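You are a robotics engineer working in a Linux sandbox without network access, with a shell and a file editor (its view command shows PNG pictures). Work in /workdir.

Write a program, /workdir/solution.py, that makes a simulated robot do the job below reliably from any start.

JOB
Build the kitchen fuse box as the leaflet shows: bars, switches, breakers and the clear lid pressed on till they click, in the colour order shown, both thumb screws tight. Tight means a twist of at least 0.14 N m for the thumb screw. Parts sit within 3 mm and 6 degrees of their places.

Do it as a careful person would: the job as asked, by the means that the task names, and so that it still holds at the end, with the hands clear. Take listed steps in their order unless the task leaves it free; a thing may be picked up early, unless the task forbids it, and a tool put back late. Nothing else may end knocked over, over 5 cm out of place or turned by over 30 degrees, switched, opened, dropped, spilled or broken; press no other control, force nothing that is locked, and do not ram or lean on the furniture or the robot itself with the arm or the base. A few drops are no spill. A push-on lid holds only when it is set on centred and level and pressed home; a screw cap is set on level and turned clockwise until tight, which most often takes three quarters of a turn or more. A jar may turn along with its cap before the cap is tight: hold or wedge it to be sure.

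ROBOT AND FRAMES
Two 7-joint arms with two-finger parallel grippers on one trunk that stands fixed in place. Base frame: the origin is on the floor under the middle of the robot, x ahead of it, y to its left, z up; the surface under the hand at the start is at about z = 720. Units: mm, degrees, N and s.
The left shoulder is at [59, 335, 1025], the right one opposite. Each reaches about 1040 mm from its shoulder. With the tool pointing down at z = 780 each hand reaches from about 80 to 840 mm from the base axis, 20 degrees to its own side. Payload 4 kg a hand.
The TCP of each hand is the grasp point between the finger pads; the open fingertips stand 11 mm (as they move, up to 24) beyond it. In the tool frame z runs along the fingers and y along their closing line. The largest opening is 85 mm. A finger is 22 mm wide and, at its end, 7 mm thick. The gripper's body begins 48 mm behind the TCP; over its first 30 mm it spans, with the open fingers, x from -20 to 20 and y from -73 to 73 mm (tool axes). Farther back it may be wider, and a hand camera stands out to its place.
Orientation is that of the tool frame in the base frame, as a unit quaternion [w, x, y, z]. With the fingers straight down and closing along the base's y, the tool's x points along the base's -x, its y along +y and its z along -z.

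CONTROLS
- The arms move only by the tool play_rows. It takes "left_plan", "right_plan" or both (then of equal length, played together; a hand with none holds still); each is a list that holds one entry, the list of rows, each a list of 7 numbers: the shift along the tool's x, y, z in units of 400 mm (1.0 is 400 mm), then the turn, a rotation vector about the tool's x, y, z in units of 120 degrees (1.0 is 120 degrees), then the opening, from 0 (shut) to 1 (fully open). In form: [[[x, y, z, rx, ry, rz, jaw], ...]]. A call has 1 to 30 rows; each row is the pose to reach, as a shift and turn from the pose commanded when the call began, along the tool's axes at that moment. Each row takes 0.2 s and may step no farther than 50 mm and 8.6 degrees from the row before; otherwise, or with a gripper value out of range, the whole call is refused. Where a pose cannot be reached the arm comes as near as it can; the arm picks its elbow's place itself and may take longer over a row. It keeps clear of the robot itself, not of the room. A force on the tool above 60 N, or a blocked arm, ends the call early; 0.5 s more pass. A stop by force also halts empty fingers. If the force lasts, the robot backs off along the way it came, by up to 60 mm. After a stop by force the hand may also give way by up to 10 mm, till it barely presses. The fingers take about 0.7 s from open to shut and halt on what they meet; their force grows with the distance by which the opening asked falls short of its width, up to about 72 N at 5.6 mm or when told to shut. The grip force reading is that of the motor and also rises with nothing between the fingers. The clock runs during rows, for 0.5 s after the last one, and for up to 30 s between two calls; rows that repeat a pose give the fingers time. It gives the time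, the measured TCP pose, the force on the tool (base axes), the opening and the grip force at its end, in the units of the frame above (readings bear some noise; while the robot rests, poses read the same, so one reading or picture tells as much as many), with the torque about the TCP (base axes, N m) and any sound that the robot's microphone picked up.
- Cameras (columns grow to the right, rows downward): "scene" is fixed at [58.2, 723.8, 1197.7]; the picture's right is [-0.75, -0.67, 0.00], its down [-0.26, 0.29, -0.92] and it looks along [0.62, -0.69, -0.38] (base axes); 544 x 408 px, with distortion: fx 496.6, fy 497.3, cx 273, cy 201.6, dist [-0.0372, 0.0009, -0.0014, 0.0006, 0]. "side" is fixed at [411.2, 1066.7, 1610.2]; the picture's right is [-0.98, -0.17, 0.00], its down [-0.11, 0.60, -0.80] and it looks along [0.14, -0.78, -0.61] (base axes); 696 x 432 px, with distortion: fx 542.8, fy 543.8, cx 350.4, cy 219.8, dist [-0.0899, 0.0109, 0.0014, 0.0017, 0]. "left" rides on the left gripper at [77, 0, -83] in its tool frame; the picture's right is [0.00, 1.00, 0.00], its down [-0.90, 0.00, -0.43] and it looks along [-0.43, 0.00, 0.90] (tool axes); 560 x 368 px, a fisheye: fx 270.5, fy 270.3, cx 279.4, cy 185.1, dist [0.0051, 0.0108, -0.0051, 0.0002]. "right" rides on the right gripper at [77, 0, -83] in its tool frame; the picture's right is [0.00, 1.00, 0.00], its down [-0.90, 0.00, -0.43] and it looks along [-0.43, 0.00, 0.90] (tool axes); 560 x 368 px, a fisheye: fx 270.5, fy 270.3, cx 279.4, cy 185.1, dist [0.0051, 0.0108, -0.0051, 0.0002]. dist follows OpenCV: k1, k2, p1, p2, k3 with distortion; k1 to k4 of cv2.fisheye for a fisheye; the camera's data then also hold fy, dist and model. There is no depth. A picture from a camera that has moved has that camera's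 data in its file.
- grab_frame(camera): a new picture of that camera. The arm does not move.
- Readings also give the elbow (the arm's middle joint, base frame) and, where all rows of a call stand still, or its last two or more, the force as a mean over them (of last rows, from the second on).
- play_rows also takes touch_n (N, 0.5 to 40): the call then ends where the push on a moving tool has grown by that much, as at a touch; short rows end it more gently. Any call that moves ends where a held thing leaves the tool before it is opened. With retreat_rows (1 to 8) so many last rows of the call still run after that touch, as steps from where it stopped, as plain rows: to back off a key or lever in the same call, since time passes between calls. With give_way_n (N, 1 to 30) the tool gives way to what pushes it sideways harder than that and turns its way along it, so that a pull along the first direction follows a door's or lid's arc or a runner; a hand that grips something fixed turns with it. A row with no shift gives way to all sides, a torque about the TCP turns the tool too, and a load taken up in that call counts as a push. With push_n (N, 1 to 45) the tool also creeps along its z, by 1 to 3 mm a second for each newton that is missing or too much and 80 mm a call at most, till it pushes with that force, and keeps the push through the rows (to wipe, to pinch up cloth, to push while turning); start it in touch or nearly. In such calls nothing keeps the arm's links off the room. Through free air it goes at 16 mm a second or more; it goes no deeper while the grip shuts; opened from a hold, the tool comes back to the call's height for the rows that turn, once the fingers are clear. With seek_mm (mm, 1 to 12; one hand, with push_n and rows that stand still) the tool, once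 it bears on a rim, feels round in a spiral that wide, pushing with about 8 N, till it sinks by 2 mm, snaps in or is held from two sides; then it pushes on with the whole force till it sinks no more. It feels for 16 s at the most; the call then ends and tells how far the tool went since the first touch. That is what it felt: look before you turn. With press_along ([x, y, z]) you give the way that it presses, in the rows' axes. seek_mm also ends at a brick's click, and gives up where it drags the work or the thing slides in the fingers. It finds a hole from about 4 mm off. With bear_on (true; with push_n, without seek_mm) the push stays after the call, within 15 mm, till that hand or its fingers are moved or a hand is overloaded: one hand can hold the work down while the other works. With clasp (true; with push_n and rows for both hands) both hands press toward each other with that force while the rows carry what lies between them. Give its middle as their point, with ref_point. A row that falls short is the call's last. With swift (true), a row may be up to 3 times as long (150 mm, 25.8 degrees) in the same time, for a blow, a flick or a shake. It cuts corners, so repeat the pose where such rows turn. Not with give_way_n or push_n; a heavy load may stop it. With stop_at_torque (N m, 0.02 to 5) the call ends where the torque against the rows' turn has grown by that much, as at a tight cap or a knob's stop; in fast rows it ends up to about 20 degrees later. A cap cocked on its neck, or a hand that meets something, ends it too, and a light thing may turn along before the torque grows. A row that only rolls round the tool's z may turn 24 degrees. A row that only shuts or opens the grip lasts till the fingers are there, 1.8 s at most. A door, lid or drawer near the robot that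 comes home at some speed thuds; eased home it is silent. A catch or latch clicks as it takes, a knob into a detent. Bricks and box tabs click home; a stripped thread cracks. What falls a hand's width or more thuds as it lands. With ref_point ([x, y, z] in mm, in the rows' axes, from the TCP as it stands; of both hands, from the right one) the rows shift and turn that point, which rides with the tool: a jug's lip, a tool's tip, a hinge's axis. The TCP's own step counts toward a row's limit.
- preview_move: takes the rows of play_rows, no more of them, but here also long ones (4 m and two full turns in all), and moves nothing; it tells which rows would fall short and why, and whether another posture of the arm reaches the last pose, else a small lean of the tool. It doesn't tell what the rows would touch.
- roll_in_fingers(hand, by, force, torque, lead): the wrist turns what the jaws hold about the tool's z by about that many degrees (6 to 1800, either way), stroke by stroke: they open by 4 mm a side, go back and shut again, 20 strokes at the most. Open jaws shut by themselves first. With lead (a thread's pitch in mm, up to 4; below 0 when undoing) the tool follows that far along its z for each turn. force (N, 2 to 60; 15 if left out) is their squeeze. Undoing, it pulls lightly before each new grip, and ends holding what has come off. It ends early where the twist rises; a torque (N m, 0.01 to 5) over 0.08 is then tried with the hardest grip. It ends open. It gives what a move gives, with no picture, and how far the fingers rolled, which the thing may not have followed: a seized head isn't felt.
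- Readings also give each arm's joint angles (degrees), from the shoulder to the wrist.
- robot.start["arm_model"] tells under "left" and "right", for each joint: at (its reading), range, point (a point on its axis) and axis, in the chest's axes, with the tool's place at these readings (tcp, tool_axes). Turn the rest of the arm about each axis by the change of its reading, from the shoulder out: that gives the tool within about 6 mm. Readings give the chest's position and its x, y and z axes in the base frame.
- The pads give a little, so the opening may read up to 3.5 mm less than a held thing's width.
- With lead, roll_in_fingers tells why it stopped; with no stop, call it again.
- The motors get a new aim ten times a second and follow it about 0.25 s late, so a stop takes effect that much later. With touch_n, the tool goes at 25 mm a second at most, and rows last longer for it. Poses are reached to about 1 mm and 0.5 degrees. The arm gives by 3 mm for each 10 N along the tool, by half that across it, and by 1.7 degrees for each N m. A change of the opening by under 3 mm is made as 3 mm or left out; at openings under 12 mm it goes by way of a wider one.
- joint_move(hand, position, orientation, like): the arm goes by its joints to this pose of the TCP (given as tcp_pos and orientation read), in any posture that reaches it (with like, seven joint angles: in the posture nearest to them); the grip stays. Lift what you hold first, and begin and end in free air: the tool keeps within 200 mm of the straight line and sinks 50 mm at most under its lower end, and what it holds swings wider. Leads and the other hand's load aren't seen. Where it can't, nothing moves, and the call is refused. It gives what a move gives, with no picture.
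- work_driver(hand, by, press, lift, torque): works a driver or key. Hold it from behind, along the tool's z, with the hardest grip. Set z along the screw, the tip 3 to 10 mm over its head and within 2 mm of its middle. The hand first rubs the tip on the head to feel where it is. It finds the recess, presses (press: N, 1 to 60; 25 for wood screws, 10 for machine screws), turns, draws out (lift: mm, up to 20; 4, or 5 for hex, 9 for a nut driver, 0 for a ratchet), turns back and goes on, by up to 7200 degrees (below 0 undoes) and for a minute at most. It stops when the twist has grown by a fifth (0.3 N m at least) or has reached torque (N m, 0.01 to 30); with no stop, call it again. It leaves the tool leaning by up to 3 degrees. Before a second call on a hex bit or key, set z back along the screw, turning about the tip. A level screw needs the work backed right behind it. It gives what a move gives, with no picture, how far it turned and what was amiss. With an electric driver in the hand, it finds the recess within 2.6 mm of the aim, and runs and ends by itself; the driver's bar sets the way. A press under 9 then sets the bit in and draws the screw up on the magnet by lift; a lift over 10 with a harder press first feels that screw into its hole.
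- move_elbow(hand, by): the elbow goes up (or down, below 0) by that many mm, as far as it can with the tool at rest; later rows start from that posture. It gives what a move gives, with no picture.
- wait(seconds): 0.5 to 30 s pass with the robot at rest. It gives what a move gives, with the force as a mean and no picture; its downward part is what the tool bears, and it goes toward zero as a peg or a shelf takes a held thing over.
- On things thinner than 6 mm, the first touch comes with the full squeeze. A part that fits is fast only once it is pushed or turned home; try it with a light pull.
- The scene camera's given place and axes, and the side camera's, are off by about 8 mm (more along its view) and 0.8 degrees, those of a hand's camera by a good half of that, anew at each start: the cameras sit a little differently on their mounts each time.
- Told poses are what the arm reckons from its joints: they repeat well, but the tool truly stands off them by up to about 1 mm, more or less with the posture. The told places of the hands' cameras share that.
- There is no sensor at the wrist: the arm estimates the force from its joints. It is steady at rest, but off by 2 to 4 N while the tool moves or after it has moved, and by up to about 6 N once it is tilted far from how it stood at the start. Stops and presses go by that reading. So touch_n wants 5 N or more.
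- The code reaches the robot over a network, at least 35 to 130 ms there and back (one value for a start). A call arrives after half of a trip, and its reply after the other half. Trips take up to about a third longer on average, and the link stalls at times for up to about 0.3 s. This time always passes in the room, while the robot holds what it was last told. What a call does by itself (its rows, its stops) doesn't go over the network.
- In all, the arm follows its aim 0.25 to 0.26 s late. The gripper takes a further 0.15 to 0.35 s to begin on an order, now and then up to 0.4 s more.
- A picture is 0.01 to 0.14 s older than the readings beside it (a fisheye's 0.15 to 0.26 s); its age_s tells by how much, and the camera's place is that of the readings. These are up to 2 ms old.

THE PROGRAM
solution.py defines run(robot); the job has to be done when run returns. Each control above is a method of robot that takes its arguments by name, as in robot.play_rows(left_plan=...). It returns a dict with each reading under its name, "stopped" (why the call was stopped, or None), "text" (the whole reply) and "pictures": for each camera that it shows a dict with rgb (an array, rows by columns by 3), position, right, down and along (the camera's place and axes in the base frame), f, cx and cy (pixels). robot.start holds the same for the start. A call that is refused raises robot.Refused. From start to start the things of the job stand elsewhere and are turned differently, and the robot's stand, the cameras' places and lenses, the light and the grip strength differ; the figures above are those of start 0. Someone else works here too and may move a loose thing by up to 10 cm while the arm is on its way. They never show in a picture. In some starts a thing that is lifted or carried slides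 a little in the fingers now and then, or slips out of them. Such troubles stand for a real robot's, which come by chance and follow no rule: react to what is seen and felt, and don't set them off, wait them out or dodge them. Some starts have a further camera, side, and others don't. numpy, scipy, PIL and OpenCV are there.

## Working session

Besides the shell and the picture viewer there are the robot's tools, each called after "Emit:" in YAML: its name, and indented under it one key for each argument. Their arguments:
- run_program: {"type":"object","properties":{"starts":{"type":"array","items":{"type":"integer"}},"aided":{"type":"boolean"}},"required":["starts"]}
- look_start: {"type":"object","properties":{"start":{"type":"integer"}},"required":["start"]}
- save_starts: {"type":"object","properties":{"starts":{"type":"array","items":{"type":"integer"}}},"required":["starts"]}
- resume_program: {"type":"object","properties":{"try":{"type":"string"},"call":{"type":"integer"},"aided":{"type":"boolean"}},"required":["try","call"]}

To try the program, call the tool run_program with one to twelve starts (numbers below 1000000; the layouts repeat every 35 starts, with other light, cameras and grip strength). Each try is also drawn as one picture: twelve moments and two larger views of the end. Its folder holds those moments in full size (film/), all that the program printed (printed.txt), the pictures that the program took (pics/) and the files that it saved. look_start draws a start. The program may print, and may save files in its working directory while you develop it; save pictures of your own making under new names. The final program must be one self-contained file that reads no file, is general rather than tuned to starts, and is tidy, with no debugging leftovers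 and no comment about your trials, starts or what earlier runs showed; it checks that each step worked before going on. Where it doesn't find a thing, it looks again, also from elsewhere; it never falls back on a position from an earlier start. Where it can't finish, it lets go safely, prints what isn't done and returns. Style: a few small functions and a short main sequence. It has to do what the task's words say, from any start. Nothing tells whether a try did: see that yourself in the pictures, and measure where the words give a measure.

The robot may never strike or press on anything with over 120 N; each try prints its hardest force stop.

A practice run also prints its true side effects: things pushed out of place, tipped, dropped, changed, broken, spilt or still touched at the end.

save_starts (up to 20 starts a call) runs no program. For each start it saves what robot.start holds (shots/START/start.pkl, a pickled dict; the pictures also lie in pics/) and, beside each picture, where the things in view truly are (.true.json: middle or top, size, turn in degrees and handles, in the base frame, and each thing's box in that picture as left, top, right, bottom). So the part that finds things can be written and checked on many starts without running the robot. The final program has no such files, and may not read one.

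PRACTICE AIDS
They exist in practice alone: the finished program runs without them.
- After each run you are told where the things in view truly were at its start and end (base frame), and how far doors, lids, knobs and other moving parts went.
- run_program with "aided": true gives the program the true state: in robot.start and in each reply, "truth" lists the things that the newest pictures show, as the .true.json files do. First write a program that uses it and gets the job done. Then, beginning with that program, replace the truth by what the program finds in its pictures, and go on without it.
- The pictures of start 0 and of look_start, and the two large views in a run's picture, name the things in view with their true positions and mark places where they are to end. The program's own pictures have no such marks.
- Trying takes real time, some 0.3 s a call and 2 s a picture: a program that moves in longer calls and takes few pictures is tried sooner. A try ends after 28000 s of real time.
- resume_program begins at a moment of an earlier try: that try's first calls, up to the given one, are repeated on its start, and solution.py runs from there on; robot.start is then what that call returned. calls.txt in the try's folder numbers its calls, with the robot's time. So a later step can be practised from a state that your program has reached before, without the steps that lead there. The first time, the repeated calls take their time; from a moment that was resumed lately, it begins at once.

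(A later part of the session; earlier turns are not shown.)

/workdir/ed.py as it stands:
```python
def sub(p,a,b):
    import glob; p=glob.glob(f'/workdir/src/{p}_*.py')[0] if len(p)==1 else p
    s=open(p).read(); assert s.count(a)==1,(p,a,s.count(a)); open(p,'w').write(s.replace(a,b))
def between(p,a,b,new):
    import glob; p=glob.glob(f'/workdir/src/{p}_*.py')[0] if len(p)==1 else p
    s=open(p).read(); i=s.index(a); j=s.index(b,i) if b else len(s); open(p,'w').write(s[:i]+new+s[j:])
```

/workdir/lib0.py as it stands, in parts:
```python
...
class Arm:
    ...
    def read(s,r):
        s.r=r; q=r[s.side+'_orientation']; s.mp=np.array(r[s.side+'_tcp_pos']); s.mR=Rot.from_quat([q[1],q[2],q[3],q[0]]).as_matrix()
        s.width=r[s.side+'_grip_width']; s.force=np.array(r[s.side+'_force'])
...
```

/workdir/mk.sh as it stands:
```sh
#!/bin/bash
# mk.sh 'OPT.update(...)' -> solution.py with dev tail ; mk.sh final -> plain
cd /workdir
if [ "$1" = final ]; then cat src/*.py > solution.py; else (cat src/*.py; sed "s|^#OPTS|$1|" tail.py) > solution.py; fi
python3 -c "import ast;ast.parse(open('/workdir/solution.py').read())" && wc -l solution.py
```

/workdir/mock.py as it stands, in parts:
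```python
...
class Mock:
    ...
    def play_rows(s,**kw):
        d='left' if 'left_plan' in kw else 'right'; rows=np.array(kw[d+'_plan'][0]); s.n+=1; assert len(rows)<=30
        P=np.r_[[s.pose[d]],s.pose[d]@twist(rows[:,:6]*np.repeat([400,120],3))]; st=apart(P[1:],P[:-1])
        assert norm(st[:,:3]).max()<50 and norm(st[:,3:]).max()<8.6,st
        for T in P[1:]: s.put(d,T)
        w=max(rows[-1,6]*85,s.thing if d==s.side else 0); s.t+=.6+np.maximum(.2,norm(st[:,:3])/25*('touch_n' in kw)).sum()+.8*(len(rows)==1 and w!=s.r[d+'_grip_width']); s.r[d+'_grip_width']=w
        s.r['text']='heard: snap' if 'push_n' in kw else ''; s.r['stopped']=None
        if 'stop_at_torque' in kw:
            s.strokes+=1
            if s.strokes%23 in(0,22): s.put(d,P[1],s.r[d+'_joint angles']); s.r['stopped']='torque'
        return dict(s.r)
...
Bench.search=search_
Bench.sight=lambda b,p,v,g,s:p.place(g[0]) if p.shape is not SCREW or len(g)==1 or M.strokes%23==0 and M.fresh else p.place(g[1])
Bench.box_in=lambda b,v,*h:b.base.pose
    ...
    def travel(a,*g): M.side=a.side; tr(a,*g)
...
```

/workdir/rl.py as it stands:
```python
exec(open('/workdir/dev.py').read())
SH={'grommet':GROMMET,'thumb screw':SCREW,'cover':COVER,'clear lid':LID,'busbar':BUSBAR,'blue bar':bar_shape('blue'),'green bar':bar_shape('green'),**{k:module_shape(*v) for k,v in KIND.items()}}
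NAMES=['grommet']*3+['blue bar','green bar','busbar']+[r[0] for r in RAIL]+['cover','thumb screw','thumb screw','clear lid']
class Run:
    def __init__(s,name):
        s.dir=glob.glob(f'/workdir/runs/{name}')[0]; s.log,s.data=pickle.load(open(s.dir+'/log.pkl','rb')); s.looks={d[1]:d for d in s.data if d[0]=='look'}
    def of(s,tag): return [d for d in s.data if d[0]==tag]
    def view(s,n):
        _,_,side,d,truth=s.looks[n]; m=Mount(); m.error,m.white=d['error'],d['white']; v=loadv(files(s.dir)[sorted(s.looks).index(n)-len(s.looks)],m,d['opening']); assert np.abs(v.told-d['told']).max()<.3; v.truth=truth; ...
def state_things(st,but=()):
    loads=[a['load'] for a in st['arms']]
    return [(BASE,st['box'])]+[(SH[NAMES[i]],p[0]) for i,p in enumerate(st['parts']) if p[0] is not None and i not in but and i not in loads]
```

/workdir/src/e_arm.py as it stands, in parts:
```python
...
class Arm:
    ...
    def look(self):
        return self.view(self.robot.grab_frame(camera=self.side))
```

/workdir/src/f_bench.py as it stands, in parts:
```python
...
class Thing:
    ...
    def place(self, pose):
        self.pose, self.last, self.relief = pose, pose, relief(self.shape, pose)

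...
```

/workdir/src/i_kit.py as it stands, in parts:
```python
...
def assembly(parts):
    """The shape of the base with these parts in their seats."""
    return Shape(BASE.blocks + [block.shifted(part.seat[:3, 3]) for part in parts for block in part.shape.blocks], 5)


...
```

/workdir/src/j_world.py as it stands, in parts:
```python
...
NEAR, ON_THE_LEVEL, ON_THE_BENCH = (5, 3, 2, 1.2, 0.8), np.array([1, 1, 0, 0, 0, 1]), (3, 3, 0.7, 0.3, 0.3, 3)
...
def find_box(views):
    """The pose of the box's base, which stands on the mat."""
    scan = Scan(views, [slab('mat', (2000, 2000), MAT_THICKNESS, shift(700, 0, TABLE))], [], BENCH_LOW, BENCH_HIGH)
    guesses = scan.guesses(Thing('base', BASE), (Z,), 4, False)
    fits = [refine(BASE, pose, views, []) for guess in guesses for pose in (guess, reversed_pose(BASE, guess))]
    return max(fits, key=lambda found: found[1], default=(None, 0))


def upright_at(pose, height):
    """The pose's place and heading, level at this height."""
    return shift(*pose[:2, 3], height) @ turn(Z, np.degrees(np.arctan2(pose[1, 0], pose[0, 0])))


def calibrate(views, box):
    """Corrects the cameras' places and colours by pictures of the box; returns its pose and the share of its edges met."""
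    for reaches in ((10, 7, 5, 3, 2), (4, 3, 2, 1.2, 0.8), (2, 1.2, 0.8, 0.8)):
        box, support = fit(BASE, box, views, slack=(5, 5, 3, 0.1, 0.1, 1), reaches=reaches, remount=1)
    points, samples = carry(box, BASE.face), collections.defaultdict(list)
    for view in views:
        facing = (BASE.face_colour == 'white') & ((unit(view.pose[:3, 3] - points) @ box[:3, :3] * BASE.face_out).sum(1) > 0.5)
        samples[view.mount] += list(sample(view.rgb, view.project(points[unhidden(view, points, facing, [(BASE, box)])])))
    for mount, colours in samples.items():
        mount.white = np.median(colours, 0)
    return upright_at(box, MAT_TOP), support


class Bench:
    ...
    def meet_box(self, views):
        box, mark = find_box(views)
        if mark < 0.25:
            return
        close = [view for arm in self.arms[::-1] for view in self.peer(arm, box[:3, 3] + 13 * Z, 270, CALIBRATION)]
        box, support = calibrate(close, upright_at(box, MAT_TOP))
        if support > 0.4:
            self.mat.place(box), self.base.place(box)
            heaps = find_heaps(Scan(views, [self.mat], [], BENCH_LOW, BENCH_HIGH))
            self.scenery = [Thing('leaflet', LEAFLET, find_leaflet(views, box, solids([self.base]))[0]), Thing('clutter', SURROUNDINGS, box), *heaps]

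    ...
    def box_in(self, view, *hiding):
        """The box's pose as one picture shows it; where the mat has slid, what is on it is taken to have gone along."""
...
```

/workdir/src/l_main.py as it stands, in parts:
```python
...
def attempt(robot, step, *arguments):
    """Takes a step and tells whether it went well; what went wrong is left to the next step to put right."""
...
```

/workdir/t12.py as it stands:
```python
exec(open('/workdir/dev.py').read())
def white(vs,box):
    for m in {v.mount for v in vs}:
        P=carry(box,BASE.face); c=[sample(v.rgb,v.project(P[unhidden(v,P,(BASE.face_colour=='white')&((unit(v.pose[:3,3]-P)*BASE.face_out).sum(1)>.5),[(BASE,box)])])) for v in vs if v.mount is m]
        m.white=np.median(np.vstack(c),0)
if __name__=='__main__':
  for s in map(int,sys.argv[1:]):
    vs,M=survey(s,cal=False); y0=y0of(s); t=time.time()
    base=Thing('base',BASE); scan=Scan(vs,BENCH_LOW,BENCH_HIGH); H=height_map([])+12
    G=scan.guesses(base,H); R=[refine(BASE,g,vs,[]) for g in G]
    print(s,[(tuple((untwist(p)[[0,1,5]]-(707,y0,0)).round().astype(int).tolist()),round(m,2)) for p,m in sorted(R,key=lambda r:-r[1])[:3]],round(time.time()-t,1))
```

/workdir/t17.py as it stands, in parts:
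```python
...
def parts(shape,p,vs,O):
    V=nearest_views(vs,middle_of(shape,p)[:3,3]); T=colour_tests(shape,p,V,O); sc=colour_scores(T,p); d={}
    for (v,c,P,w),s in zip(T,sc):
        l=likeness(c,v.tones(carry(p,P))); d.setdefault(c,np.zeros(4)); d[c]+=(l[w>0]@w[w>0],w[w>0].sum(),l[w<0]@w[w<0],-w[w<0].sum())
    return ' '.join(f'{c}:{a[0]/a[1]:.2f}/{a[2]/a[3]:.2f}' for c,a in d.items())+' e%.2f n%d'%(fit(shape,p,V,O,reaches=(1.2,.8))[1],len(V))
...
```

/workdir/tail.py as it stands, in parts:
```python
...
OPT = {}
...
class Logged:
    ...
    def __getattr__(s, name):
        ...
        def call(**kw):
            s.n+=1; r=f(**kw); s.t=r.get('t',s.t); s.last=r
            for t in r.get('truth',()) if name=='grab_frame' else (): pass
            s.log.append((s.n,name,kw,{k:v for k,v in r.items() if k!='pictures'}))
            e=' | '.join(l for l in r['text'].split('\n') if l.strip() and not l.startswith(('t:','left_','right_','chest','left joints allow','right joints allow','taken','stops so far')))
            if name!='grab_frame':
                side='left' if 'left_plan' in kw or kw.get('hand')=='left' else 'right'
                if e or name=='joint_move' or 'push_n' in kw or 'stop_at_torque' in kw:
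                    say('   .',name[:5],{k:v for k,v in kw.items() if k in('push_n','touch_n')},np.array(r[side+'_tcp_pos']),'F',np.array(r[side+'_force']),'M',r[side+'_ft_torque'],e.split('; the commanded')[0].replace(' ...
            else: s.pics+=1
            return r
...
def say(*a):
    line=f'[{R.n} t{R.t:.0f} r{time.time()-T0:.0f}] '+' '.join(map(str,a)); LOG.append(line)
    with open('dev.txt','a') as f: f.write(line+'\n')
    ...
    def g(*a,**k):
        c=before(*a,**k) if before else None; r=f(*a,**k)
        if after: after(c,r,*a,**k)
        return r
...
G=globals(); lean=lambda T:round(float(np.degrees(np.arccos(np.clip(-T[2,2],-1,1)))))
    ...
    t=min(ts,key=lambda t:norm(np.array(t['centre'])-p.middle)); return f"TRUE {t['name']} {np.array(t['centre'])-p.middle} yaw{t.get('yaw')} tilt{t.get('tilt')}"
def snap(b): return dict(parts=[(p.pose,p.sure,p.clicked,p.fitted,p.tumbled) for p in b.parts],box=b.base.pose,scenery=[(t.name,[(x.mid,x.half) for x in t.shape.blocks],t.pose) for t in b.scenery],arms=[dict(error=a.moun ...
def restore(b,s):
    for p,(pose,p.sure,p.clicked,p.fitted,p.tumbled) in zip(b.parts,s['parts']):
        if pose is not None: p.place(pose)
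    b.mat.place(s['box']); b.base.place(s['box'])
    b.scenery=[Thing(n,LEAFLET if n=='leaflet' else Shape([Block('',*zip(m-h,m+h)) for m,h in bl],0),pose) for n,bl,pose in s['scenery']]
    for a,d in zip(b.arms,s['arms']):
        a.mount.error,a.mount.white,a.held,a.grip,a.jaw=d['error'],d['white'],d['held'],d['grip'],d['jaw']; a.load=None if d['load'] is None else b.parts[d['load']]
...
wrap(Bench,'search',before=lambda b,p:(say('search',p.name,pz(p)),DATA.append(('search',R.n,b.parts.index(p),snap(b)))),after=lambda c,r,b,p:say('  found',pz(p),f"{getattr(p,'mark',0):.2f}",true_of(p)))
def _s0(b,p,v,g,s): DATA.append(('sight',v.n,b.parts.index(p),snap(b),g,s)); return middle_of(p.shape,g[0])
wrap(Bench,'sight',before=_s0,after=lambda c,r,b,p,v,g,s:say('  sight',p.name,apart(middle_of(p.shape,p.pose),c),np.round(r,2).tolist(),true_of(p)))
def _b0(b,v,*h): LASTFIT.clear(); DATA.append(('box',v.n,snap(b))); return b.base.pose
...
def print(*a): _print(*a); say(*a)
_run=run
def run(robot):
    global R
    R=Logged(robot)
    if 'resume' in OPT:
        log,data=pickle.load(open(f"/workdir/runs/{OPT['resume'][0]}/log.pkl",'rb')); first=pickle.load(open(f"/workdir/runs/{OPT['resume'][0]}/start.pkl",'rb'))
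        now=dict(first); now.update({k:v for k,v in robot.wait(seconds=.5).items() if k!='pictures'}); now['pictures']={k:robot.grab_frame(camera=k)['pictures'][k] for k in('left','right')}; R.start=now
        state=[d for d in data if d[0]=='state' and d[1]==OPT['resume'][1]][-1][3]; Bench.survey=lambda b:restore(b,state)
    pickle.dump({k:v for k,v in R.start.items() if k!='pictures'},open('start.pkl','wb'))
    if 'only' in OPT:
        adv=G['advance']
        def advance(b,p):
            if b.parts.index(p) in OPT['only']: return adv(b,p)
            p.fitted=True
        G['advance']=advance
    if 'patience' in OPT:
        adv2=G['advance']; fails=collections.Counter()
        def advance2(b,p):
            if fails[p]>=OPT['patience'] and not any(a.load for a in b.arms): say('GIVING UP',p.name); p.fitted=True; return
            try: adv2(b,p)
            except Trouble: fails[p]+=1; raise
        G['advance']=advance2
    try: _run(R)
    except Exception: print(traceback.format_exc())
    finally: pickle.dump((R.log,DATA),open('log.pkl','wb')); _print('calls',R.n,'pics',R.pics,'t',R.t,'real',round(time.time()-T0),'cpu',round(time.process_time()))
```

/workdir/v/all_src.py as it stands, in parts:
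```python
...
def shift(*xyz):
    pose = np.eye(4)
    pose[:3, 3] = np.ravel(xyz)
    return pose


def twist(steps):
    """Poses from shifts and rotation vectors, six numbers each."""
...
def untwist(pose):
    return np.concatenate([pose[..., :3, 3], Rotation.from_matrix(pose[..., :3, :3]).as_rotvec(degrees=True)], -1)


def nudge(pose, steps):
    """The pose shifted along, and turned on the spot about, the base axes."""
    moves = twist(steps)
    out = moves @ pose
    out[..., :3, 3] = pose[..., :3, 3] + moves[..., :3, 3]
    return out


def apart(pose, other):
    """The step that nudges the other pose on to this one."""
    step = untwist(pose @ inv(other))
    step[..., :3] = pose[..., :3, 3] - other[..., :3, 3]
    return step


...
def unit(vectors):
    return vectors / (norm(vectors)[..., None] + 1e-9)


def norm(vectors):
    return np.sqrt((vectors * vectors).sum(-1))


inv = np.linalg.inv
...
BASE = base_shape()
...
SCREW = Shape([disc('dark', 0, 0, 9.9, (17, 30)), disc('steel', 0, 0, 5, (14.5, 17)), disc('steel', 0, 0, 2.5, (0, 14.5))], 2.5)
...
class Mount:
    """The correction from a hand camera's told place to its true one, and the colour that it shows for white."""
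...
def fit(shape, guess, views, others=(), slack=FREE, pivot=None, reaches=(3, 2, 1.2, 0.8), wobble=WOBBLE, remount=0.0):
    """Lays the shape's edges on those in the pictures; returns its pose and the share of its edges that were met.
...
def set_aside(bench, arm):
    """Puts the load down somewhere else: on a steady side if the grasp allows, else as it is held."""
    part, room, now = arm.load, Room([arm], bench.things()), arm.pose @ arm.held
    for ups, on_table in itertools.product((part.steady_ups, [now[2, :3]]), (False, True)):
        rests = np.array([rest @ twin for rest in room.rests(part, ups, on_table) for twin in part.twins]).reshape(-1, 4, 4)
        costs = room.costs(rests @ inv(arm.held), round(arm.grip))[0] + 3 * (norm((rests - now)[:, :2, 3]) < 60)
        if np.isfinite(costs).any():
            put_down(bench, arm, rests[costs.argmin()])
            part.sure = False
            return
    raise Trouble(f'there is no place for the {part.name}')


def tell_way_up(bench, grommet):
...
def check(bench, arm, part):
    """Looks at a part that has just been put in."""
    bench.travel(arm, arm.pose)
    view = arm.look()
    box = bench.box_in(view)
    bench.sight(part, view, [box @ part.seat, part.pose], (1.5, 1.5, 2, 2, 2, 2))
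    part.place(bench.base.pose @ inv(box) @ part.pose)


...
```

View /workdir/v/a.png

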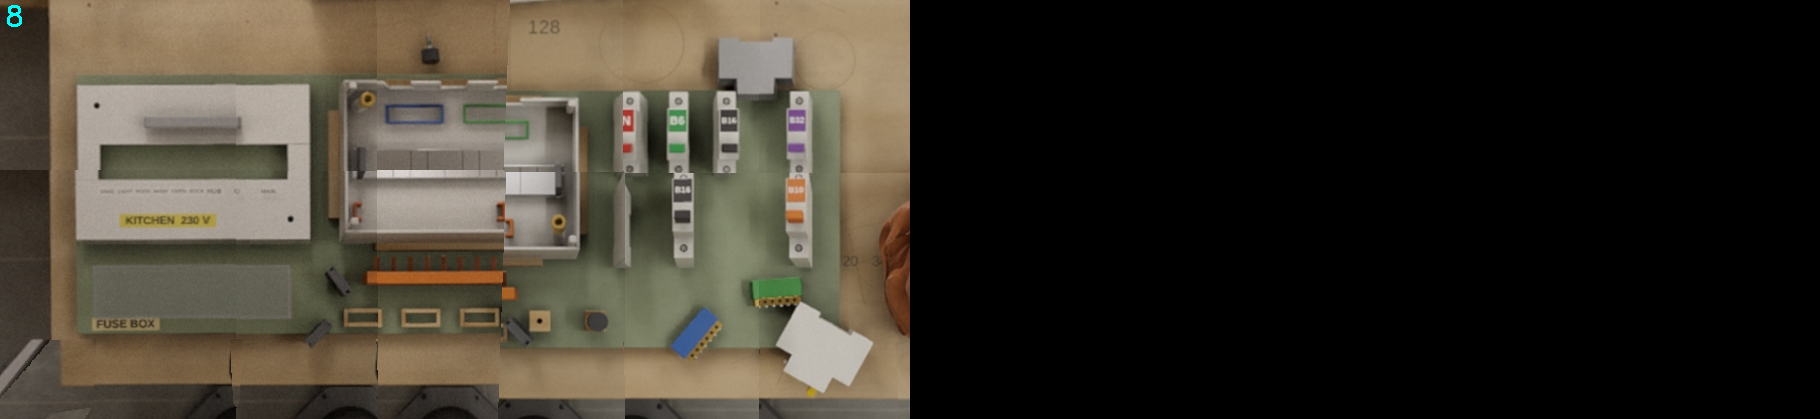

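```bash
cd /workdir && python3 - <<'E'
from ed import *
sub('k','''    part.place(bench.base.pose @ inv(box) @ part.pose)
''','''    sunk = max((box @ part.seat - part.pose)[2, 3], 0)
    part.place(shift(0, 0, sunk) @ bench.base.pose @ inv(box) @ part.pose)
''')
E
cat > t41.py <<'E'
exec(open('/workdir/rl.py').read())
rng=np.random.default_rng(int(sys.argv[2])); r=Run(sys.argv[1]); ns=sorted(r.looks); good={r.looks[n][2]:r.looks[n][3]['error'] for n in ns[22:]}
good.setdefault('right',good['left']); print({k:untwist(e) for k,e in good.items()})
for trial in range(int(sys.argv[3])):
    M={k:Mount() for k in good}; E={k:twist(np.r_[unit(rng.normal(size=3))*rng.uniform(7,12),unit(rng.normal(size=3))*rng.uniform(.7,1.3)]) for k in good}
    vs=[r.view(n) for n in ns[:22]]
    for v in vs: v.mount=M[v.side]; v.told=v.told@good[v.side]@inv(E[v.side])
    t=time.time(); box,mark=find_box(vs[:12]); b2,sup=calibrate(vs[12:],upright_at(box,732))
    print(untwist(box).round(1),round(mark,2),'->',untwist(b2).round(1),round(sup,2),[untwist(M[k].error@inv(E[k])).round(1).tolist() for k in M],round(time.time()-t),flush=True)
E
export OMP_NUM_THREADS=1; timeout 500 python3 t41.py 018_start1 0 12; cat v/o2.txt | tail -7
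```

```text
{'left': array([ 0.06,  0.07, -4.11,  0.13, -0.13,  0.41]), 'right': array([ 5.66,  3.49, -9.64, -0.48, -0.01,  0.32])}
[708.2 112.5 738.5   0.2  -0.2   0.8] 0.34 -> [706.8 110.5 732.    0.    0.    0. ] 0.63 [[0.0, 0.0, -0.0, 0.0, -0.0, 0.0], [0.0, -0.0, -0.0, -0.0, -0.0, 0.0]] 16
[702.6 106.9 735.9   1.    0.1  -0.4] 0.35 -> [706.8 110.5 732.    0.    0.   -0.1] 0.63 [[0.1, 0.0, -0.0, -0.0, -0.0, 0.1], [0.1, -0.0, -0.0, -0.0, -0.0, 0.1]] 15
[718.2 106.7 735.5  -0.1  -0.4   0.6] 0.36 -> [711.6 108.4 732.    0.    0.    0.7] 0.4 [[2.8, -3.6, 1.6, 0.2, -0.2, -0.6], [6.0, -0.5, 1.9, 0.2, -0.2, -0.7]] 16
[710.5 116.8 732.9   0.3   0.2  -0.7] 0.36 -> [706.8 110.5 732.    0.    0.   -0. ] 0.63 [[0.0, -0.0, -0.0, 0.0, -0.0, 0.0], [0.0, -0.0, 0.0, -0.0, -0.0, 0.0]] 13
[703.9 105.9 743.7  -1.5   0.4  -0. ] 0.36 -> [706.8 110.5 732.    0.    0.    0. ] 0.63 [[0.0, 0.0, -0.0, -0.0, -0.0, 0.0], [0.0, -0.0, -0.0, -0.0, -0.0, 0.0]] 14
[702.9 114.9 727.1   0.5  -0.7   0.4] 0.35 -> [705.4 110.9 732.    0.    0.    0.7] 0.45 [[-0.9, 1.2, -2.6, 0.1, 0.2, -0.7], [0.9, -5.5, -2.4, -0.2, 0.3, -0.7]] 14
[701.4 114.9 723.5   1.    0.6  -0.1] 0.4 -> [706.8 110.5 732.    0.    0.    0.1] 0.63 [[-0.0, 0.0, -0.0, 0.0, 0.0, -0.0], [-0.1, 0.0, -0.0, 0.0, 0.0, -0.0]] 12
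[705.8 110.8 737.5   0.3   0.9   0.4] 0.36 -> [706.8 110.5 732.    0.    0.   -0. ] 0.63 [[0.0, 0.0, -0.0, -0.0, -0.0, 0.0], [0.0, -0.0, -0.0, -0.0, -0.0, 0.0]] 16
[699.8 112.9 724.9   1.2   0.6   0. ] 0.36 -> [706.8 110.5 732.    0.    0.    0. ] 0.63 [[0.0, -0.0, -0.0, 0.0, -0.0, -0.0], [-0.1, 0.0, -0.0, 0.0, 0.0, -0.0]] 13
[707.5 113.8 724.8   0.6  -0.3  -0.2] 0.36 -> [706.7 110.5 732.    0.    0.   -0. ] 0.63 [[0.1, 0.0, -0.1, -0.0, -0.0, 0.1], [0.1, 0.1, -0.1, -0.0, -0.0, 0.1]] 11
[699.7 114.6 725.5  -0.1   1.    0.1] 0.36 -> [705.8 110.4 732.    0.    0.    0.1] 0.58 [[-0.1, 0.7, -0.7, -0.1, 0.0, -0.1], [-0.5, 0.8, -0.8, 0.0, -0.0, -0.1]] 14
[711.4 101.6 727.   -0.9  -0.    0.3] 0.37 -> [706.8 110.5 732.    0.    0.    0. ] 0.63 [[0.0, 0.0, -0.0, -0.0, -0.0, 0.0], [0.0, 0.0, -0.0, -0.0, -0.0, 0.0]] 15
12 45s box0.46/0 | thu(-110,-92,10) t90 m0.59 | thu(-154,-23,10) t90 m0.55 | cle(-141,283,14) t0 m0.72
13 47s box0.41/0 | thu(-117,-123,10) t90 m0.59 | thu(-154,-85,15) t0 m0.49 | cle(-141,283,14) t0 m0.64
14 44s box0.43/0 | thu(-114,-89,10) t90 m0.53 | thu(-154,-85,15) t0 m0.47 | cle(-171,239,14) t0 m0.51
15 52s box0.42/0 | thu(-124,-159,10) t90 m0.56 | thu(-154,-85,15) t0 m0.43 | cle(-140,284,14) t0 m0.56
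16 58s box0.44/0 | thu(-114,-95,10) t90 m0.60 | thu(-154,-85,15) t0 m0.48 | cle(-140,283,14) t0 m0.73
17 72s box0.43/0 | thu(-108,-123,10) t90 m0.56 | thu(-154,-84,15) t0 m0.46 | cle(-140,283,14) t0 m0.66
18 55s box0.43/0 | gre(-26,-428,-5) t90 m0.52 | thu(-156,-114,10) t90 m0.62 | thu(113,-81,-2) t90 m0.47 | cle(-140,283,14) t0 m0.57
```

```bash
cd /workdir && python3 - <<'E'
from ed import *
sub('j','''    for reaches in ((10, 7, 5, 3, 2), (4, 3, 2, 1.2, 0.8), (2, 1.2, 0.8, 0.8)):
        box, support = fit(BASE, box, views, slack=(5, 5, 3, 0.1, 0.1, 1), reaches=reaches, remount=1)
''','''    for reaches in ((16, 16, 12, 12, 10, 10), (10, 10, 7, 7, 5, 5), (7, 5, 5, 3, 3, 2), (4, 3, 2, 1.2, 0.8), (2, 1.2, 0.8, 0.8)):
        box, support = fit(BASE, box, views, slack=(5, 5, 3, 0.1, 0.1, 1), reaches=reaches, remount=1)
''')
E
cat > t41.py <<'E'
exec(open('/workdir/rl.py').read())
rng=np.random.default_rng(int(sys.argv[2])); r=Run(sys.argv[1]); ns=sorted(r.looks); good={r.looks[n][2]:r.looks[n][3]['error'] for n in ns[22:]}
box0=r.of('state')[0][3]['box']; good={k:a['error'] for k,a in zip(('left','right'),r.of('state')[0][3]['arms'])}; print({k:untwist(e) for k,e in good.items()})
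for trial in range(int(sys.argv[3])):
    M={k:Mount() for k in good}; E={k:twist(np.r_[unit(rng.normal(size=3))*rng.uniform(9,15),unit(rng.normal(size=3))*rng.uniform(.7,1.5)]) for k in good}
    vs=[r.view(n) for n in ns[12:22]]
    for v in vs: v.mount=M[v.side]; v.told=v.told@good[v.side]@inv(E[v.side])
    t=time.time(); box=nudge(box0,np.r_[rng.normal(size=2)*6,0,0,0,rng.normal()*.6]); b2,sup=calibrate(vs,upright_at(box,732))
    print(apart(box,box0).round(1),'->',apart(b2,box0).round(1),round(sup,2),[round(norm(untwist(M[k].error@inv(E[k]))[:3]),1) for k in M],round(time.time()-t),flush=True)
E
export OMP_NUM_THREADS=1; timeout 250 python3 t41.py 018_start1 0 16;  timeout 250 python3 t41.py 018_start2 1 16
```

```text
{'left': array([ 0.06,  0.07, -4.11,  0.13, -0.13,  0.41]), 'right': array([ 5.66,  3.49, -9.64, -0.48, -0.01,  0.32])}
[-3.3 -1.9  0.   0.   0.   0.2] -> [-0. -0.  0.  0.  0.  0.] 0.63 [np.float64(0.0), np.float64(0.0)] 6
[ 2.1 -3.9  0.   0.   0.  -0.1] -> [-0. -0.  0.  0.  0.  0.] 0.63 [np.float64(0.0), np.float64(0.0)] 6
[-7.7  2.4  0.   0.   0.   0.3] -> [-0. -0.  0.  0.  0. -0.] 0.63 [np.float64(0.0), np.float64(0.0)] 5
[-3.7 10.9  0.   0.   0.  -0.8] -> [-0. -0.  0.  0.  0. -0.] 0.63 [np.float64(0.0), np.float64(0.0)] 5
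[-2.6 -4.4  0.   0.   0.   0.1] -> [-0.  0.  0.  0.  0. -0.] 0.63 [np.float64(0.0), np.float64(0.0)] 5
[ 0.7 -0.5  0.   0.   0.   0.1] -> [-0. -0.  0.  0.  0.  0.] 0.63 [np.float64(0.0), np.float64(0.0)] 5
[-6.3  1.6  0.   0.   0.   0.2] -> [-0.  0.  0.  0.  0. -0.] 0.63 [np.float64(0.0), np.float64(0.0)] 6
[ 6.5 -1.7  0.   0.   0.   0.1] -> [-0. -0.  0.  0.  0.  0.] 0.63 [np.float64(0.0), np.float64(0.0)] 7
[9.9 5.5 0.  0.  0.  0.6] -> [-0.  0.  0.  0.  0. -0.] 0.63 [np.float64(0.0), np.float64(0.0)] 6
[ 8.3  2.1  0.   0.   0.  -0.3] -> [-0. -0.  0.  0.  0.  0.] 0.63 [np.float64(0.1), np.float64(0.0)] 6
[16.8 -2.9  0.   0.   0.   0.1] -> [-0. -0.  0.  0.  0. -0.] 0.63 [np.float64(0.0), np.float64(0.0)] 5
[ 4.1 -3.   0.   0.   0.   0.8] -> [-0.  0.  0.  0.  0. -0.] 0.63 [np.float64(0.0), np.float64(0.0)] 5
[ 5.1 -2.9  0.   0.   0.   1.1] -> [-0. -0.  0.  0.  0.  0.] 0.63 [np.float64(0.0), np.float64(0.0)] 5
[-2.7 -6.4  0.   0.   0.  -0.2] -> [-0. -0.  0.  0.  0.  0.] 0.63 [np.float64(0.0), np.float64(0.0)] 5
[ 2.7 -2.2  0.   0.   0.  -0.1] -> [-0. -0.  0.  0.  0. -0.] 0.63 [np.float64(0.0), np.float64(0.0)] 6
[5.  7.2 0.  0.  0.  0.4] -> [-0. -0.  0.  0.  0.  0.] 0.63 [np.float64(0.0), np.float64(0.0)] 5
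{'left': array([-2.21,  3.85, -5.72,  0.47,  0.2 , -0.39]), 'right': array([-1.09, -5.07,  5.62, -0.12,  0.61, -0.23])}
[ 0.2 -1.8  0.   0.   0.  -0.5] -> [-0.  0.  0.  0.  0. -0.] 0.57 [np.float64(0.0), np.float64(0.0)] 5
[ 4.  -3.1  0.   0.   0.  -1. ] -> [-0. -0.  0.  0.  0.  0.] 0.57 [np.float64(0.0), np.float64(0.0)] 5
[ 5.3 -6.4  0.   0.   0.   0.5] -> [-0. -0.  0.  0.  0.  0.] 0.57 [np.float64(0.1), np.float64(0.0)] 5
[4.5 1.5 0.  0.  0.  0.5] -> [-0. -0.  0.  0.  0.  0.] 0.57 [np.float64(0.0), np.float64(0.0)] 5
[-0.6 -1.6  0.   0.   0.   0.6] -> [-0. -0.  0.  0.  0.  0.] 0.57 [np.float64(0.0), np.float64(0.0)] 5
[ 0.9 -1.1  0.   0.   0.   0.5] -> [-0. -0.  0.  0.  0.  0.] 0.57 [np.float64(0.0), np.float64(0.0)] 6
[-2.1  3.2  0.   0.   0.  -0.2] -> [-0. -0.  0.  0.  0.  0.] 0.57 [np.float64(0.0), np.float64(0.0)] 5
[-7.   5.   0.   0.   0.  -0.4] -> [-0. -0.  0.  0.  0.  0.] 0.57 [np.float64(0.0), np.float64(0.0)] 5
[-3.6 -0.8  0.   0.   0.  -0. ] -> [-0. -0.  0.  0.  0.  0.] 0.57 [np.float64(0.0), np.float64(0.0)] 5
[ 0.5 -9.3  0.   0.   0.   0.1] -> [-0.  0.  0.  0.  0. -0.] 0.57 [np.float64(0.0), np.float64(0.0)] 6
[-7.6 11.2  0.   0.   0.  -0.6] -> [-0. -0.  0.  0.  0.  0.] 0.57 [np.float64(0.0), np.float64(0.0)] 5
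[-3.2 -7.6  0.   0.   0.   0.3] -> [-0.  0.  0.  0.  0.  0.] 0.57 [np.float64(0.0), np.float64(0.0)] 5
[10.9 -3.6  0.   0.   0.  -0.9] -> [-0. -0.  0.  0.  0.  0.] 0.57 [np.float64(0.0), np.float64(0.0)] 5
[-6.2  0.2  0.   0.   0.  -0.8] -> [-0. -0.  0.  0.  0.  0.] 0.57 [np.float64(0.0), np.float64(0.0)] 5
[-2.7 -1.7  0.   0.   0.   0.3] -> [-0. -0.  0.  0.  0.  0.] 0.57 [np.float64(0.1), np.float64(0.0)] 6
[-3.6 -0.9  0.   0.   0.  -0.3] -> [-0. -0.  0.  0.  0.  0.] 0.57 [np.float64(0.1), np.float64(0.0)] 5
```

```bash
cd /workdir && python3 - <<'E'
from ed import *
sub('j','if mark < 0.25:\n            return','if mark < 0.2:\n            return')
sub('k','''    bench.travel(arm, arm.pose)
    view = arm.look()
    box = bench.box_in(view)
''','''    part.sure = False
    bench.travel(arm, arm.pose)
    view = arm.look()
    box = bench.box_in(view)
''')
sub('k','''@ inv(box) @ part.pose)
''','''@ inv(box) @ part.pose)
    part.sure = True
''')
t='tail.py'
sub(t,"(p.pose,p.sure,p.clicked,p.fitted,p.tumbled) for p in b.parts]","(p.pose,p.sure,p.clicked,p.fitted,p.tumbled,p.handled,p.last) for p in b.parts]")
sub(t,"(pose,p.sure,p.clicked,p.fitted,p.tumbled) in zip","(pose,p.sure,p.clicked,p.fitted,p.tumbled,p.handled,p.last) in zip")
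sub(t,"def _s0(b,p,v,g,s): DATA","def _s0(b,p,v,g,s=ON_THE_BENCH,l=0): DATA")
sub(t,"after=lambda c,r,b,p,v,g,s:say('  sight'","after=lambda c,r,b,p,v,g,*s:say('  sight'")
between(t,"    if 'only' in OPT:","    try: _run(R)","""    fp=G['fit_part']
    def fit_part(robot,b,p):
        if b.parts.index(p) not in OPT.get('only',range(19)): return True
        if 'patience' not in OPT: return fp(robot,b,p)
        left=OPT['patience']*4+8
        while left>0 and not p.fitted: left-=1 if attempt(robot,advance,b,p) else 4
        if not p.fitted: say('GIVING UP',p.name)
        return p.fitted or OPT.get('go_on')
    G['fit_part']=fit_part
""")
sub(t,"if e or name=='joint_move' or 'push_n' in kw or 'stop_at_torque' in kw:","if e or name=='joint_move' or 'push_n' in kw or 'stop_at_torque' in kw:")
sub(t,"{k:v for k,v in kw.items() if k in('push_n','touch_n')}","' '.join(f'{k[:5]}{v}' for k,v in kw.items() if k in('push_n','touch_n','swift'))+(f\" w{r[side+'_grip_width']} g{r[side+'_grasp_force']} j7 {r[side+'_joint angles'][6]}\" if 'stop_at_torque' in kw else '')")
m='mock.py'
sub(m,"Bench.sight=lambda b,p,v,g,s:p.place(g[0]) if p.shape is not SCREW or len(g)==1 or M.strokes%23==0 and M.fresh else p.place(g[1])","Bench.sight=lambda b,p,v,g,*s:p.place(g[0])")
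sub(m,"st[:,3:]).max()<8.6","st[:,3:]).max()<8.6*(1+2*bool(kw.get('swift')))")
sub(m,"s.strokes%23 in(0,22)","s.strokes%24 in(0,22,23)")
E
export OMP_NUM_THREADS=1; cat v/o2.txt | tail -4; (SRC=src_t40 nohup python3 t40.py $(seq 22 34) > v/o1.txt 2>&1 &); timeout 500 python3 mock.py 3
```

```text
18 55s box0.43/0 | gre(-26,-428,-5) t90 m0.52 | thu(-156,-114,10) t90 m0.62 | thu(113,-81,-2) t90 m0.47 | cle(-140,283,14) t0 m0.57
19 87s box0.45/0 | grommet:d1 tilt78/117 m0.47 | blue bar:d0 tilt90/90 m0.39 | green bar:d1 tilt90/90 m0.37 | thu(-117,-113,10) t90 m0.53 | thu(-154,-145,15) t0 m0.47 | cle(-140,283,14) t0 m0.61
20 53s box0.41/0 | busbar:d0 tilt0/0 m0.42 | thu(-154,-145,15) t0 m0.50 | thu(116,63,-2) t90 m0.48 | cle(-140,283,14) t0 m0.56
21 46s box0.44/0 | thu(-112,-91,10) t90 m0.57 | thu(121,-75,-2) t90 m0.52 | cle(-140,283,14) t0 m0.54
survey 166.6 14
  hop grommet left 167 14
  hop grommet right 232 18
  hop grommet right 278 21
  hop grommet right 322 23
  hop blue bar right 375 25
  hop blue bar left 401 26
  hop blue bar left 442 27
  hop green bar right 504 30
  hop green bar right 538 31
  hop busbar right 576 31
  hop main switch right 605 31
  hop earth leakage switch right 657 31
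  hop earth leakage switch left 685 31
  hop earth leakage switch right 731 33
  hop purple breaker right 775 34
  hop blue breaker right 805 34
  hop black breaker right 837 35
  hop black breaker right 870 35
  hop orange breaker right 899 35
  hop green breaker right 930 35
  hop blank module right 991 38
  hop blank module left 1021 39
  hop thumb screw right 1094 40
  hop cover left 1126 41
  hop thumb screw left 1196 44
  hop thumb screw left 1228 44
  hop thumb screw right 1382 44
  hop clear lid right 1542 44
The fuse box is built.
3 sim 1585 calls 804 pics 127 swings 45 cpu 114
```

```bash
cd /workdir
./mk.sh "OPT.update(only=(15,16,17,18),patience=3,go_on=1)"
```

```text
1771 solution.py
```

Emit:
run_program:
  starts: [38,58]
  aided: true

```text
start 38: the program ran to its end; ended at 1197 s after 480 calls; force stops 0; side effects: none; picture: runs/019_start38/film.png
truly, at the start (base frame, mm): cable grommet middle [493.0, 65.0, 725.0], turned 45.0 degrees; cable grommet middle [540.0, -4.0, 746.0], turned -90.0 degrees; cable grommet middle [540.0, -68.0, 746.0], turned -90.0 degrees; busbar middle [592.0, -20.0, 743.0], turned -90.0 degrees; fuse box cover middle [707.0, 243.0, 749.0], turned -90.0 degrees; blue neutral bar middle [541.0, -257.0, 739.0], turned 27.0 degrees; green earth bar middle [539.0, -345.0, 739.0], turned -2.0 degrees; main switch middle [755.0, -225.0, 770.0], turned -90.0 degrees; earth leakage switch middle [642.0, -361.0, 750.0], turned -74.0 degrees; purple breaker middle [755.0, -415.0, 770.0], turned -90.0 degrees; blue breaker middle [653.0, -215.0, 770.0], turned -90.0 degrees; black breaker middle [755.0, -325.0, 770.0], turned -90.0 degrees; black breaker middle [653.0, -285.0, 770.0], turned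 -90.0 degrees; orange breaker middle [653.0, -415.0, 770.0], turned -90.0 degrees; green breaker middle [755.0, -280.0, 770.0], turned -90.0 degrees; blank module middle [506.0, -423.0, 737.0], turned -180.0 degrees
truly, at the end (base frame, mm): cable grommet middle [493.0, 65.0, 725.0], turned 45.0 degrees; cable grommet middle [539.0, -3.0, 746.0], turned -90.0 degrees; cable grommet middle [539.0, -67.0, 746.0], turned -90.0 degrees; busbar middle [591.0, -19.0, 743.0], turned -90.0 degrees; fuse box cover middle [705.0, -38.0, 789.0], turned -90.0 degrees; blue neutral bar middle [540.0, -256.0, 739.0], turned 27.0 degrees; green earth bar middle [538.0, -344.0, 739.0], turned -1.0 degrees; main switch middle [754.0, -224.0, 770.0], turned -90.0 degrees; earth leakage switch middle [641.0, -360.0, 750.0], turned -72.0 degrees; purple breaker middle [755.0, -414.0, 770.0], turned -90.0 degrees; blue breaker middle [652.0, -214.0, 770.0], turned -90.0 degrees; black breaker middle [754.0, -324.0, 770.0], turned -90.0 degrees; black breaker middle [652.0, -284.0, 770.0], turned -90.0 degrees; orange breaker middle [653.0, -414.0, 770.0], turned -90.0 degrees; green breaker middle [754.0, -279.0, 770.0], turned -90.0 degrees; blank module middle [504.0, -422.0, 737.0], turned -180.0 degrees
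Trouble: the thumb screw has slipped out of the fingers
Trouble: the hand has no room with the thumb screw
Trouble: the hand has no room with the thumb screw
Trouble: the hand has no room with the thumb screw
Trouble: the thumb screw was not grasped as planned
Trouble: the hand has no room with the thumb screw
Trouble: the thumb screw does not get tight
Not done: grommet, grommet, grommet, blue bar, green bar, busbar, main switch, earth leakage switch, purple breaker, blue breaker, black breaker, black breaker, orange breaker, green breaker, blank module, thumb screw
calls 480 pics 59 t 1196.5 real 1737 cpu 184

start 58: the program ran to its end; ended at 1088 s after 500 calls; force stops 0; side effects: none; picture: runs/019_start58/film.png
truly, at the start (base frame, mm): cable grommet middle [538.0, 59.0, 746.0], turned -104.0 degrees; cable grommet middle [540.0, -54.0, 746.0], turned -90.0 degrees; cable grommet middle [551.0, -278.0, 746.0], turned -38.0 degrees; busbar middle [592.0, -70.0, 743.0], turned -90.0 degrees; fuse box cover middle [707.0, 193.0, 749.0], turned -90.0 degrees; blue neutral bar middle [545.0, -360.0, 739.0], turned -14.0 degrees; green earth bar middle [548.0, -468.0, 739.0], turned 51.0 degrees; main switch middle [755.0, -275.0, 770.0], turned -90.0 degrees; earth leakage switch middle [653.0, -400.0, 770.0], turned -90.0 degrees; purple breaker middle [755.0, -465.0, 770.0], turned -90.0 degrees; blue breaker middle [653.0, -265.0, 770.0], turned -90.0 degrees; black breaker middle [755.0, -375.0, 770.0], turned -90.0 degrees; black breaker middle [653.0, -335.0, 770.0], turned -90.0 degrees; orange breaker middle [653.0, -465.0, 770.0], turned -90.0 degrees; green breaker middle [755.0, -330.0, 770.0], turned -90.0 degrees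; blank module middle [820.0, -370.0, 754.0], turned -180.0 degrees
truly, at the end (base frame, mm): cable grommet middle [538.0, 59.0, 746.0], turned -104.0 degrees; cable grommet middle [540.0, -54.0, 746.0], turned -90.0 degrees; cable grommet middle [551.0, -278.0, 746.0], turned -38.0 degrees; busbar middle [592.0, -70.0, 743.0], turned -90.0 degrees; fuse box cover middle [706.0, -90.0, 789.0], turned -90.0 degrees; blue neutral bar middle [545.0, -360.0, 739.0], turned -14.0 degrees; green earth bar middle [548.0, -468.0, 739.0], turned 51.0 degrees; main switch middle [755.0, -275.0, 770.0], turned -90.0 degrees; earth leakage switch middle [653.0, -400.0, 770.0], turned -90.0 degrees; purple breaker middle [755.0, -465.0, 770.0], turned -90.0 degrees; blue breaker middle [653.0, -265.0, 770.0], turned -90.0 degrees; black breaker middle [755.0, -375.0, 770.0], turned -90.0 degrees; black breaker middle [653.0, -335.0, 770.0], turned -90.0 degrees; orange breaker middle [653.0, -465.0, 770.0], turned -90.0 degrees; green breaker middle [755.0, -330.0, 770.0], turned -90.0 degrees; blank module middle [820.0, -370.0, 754.0], turned -180.0 degrees
Trouble: the hand has no room with the thumb screw
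Trouble: the hand has no room with the thumb screw
Trouble: the hand has no room with the clear lid
Not done: grommet, grommet, grommet, blue bar, green bar, busbar, main switch, earth leakage switch, purple breaker, blue breaker, black breaker, black breaker, orange breaker, green breaker, blank module
calls 500 pics 62 t 1087.8 real 1403 cpu 149
```

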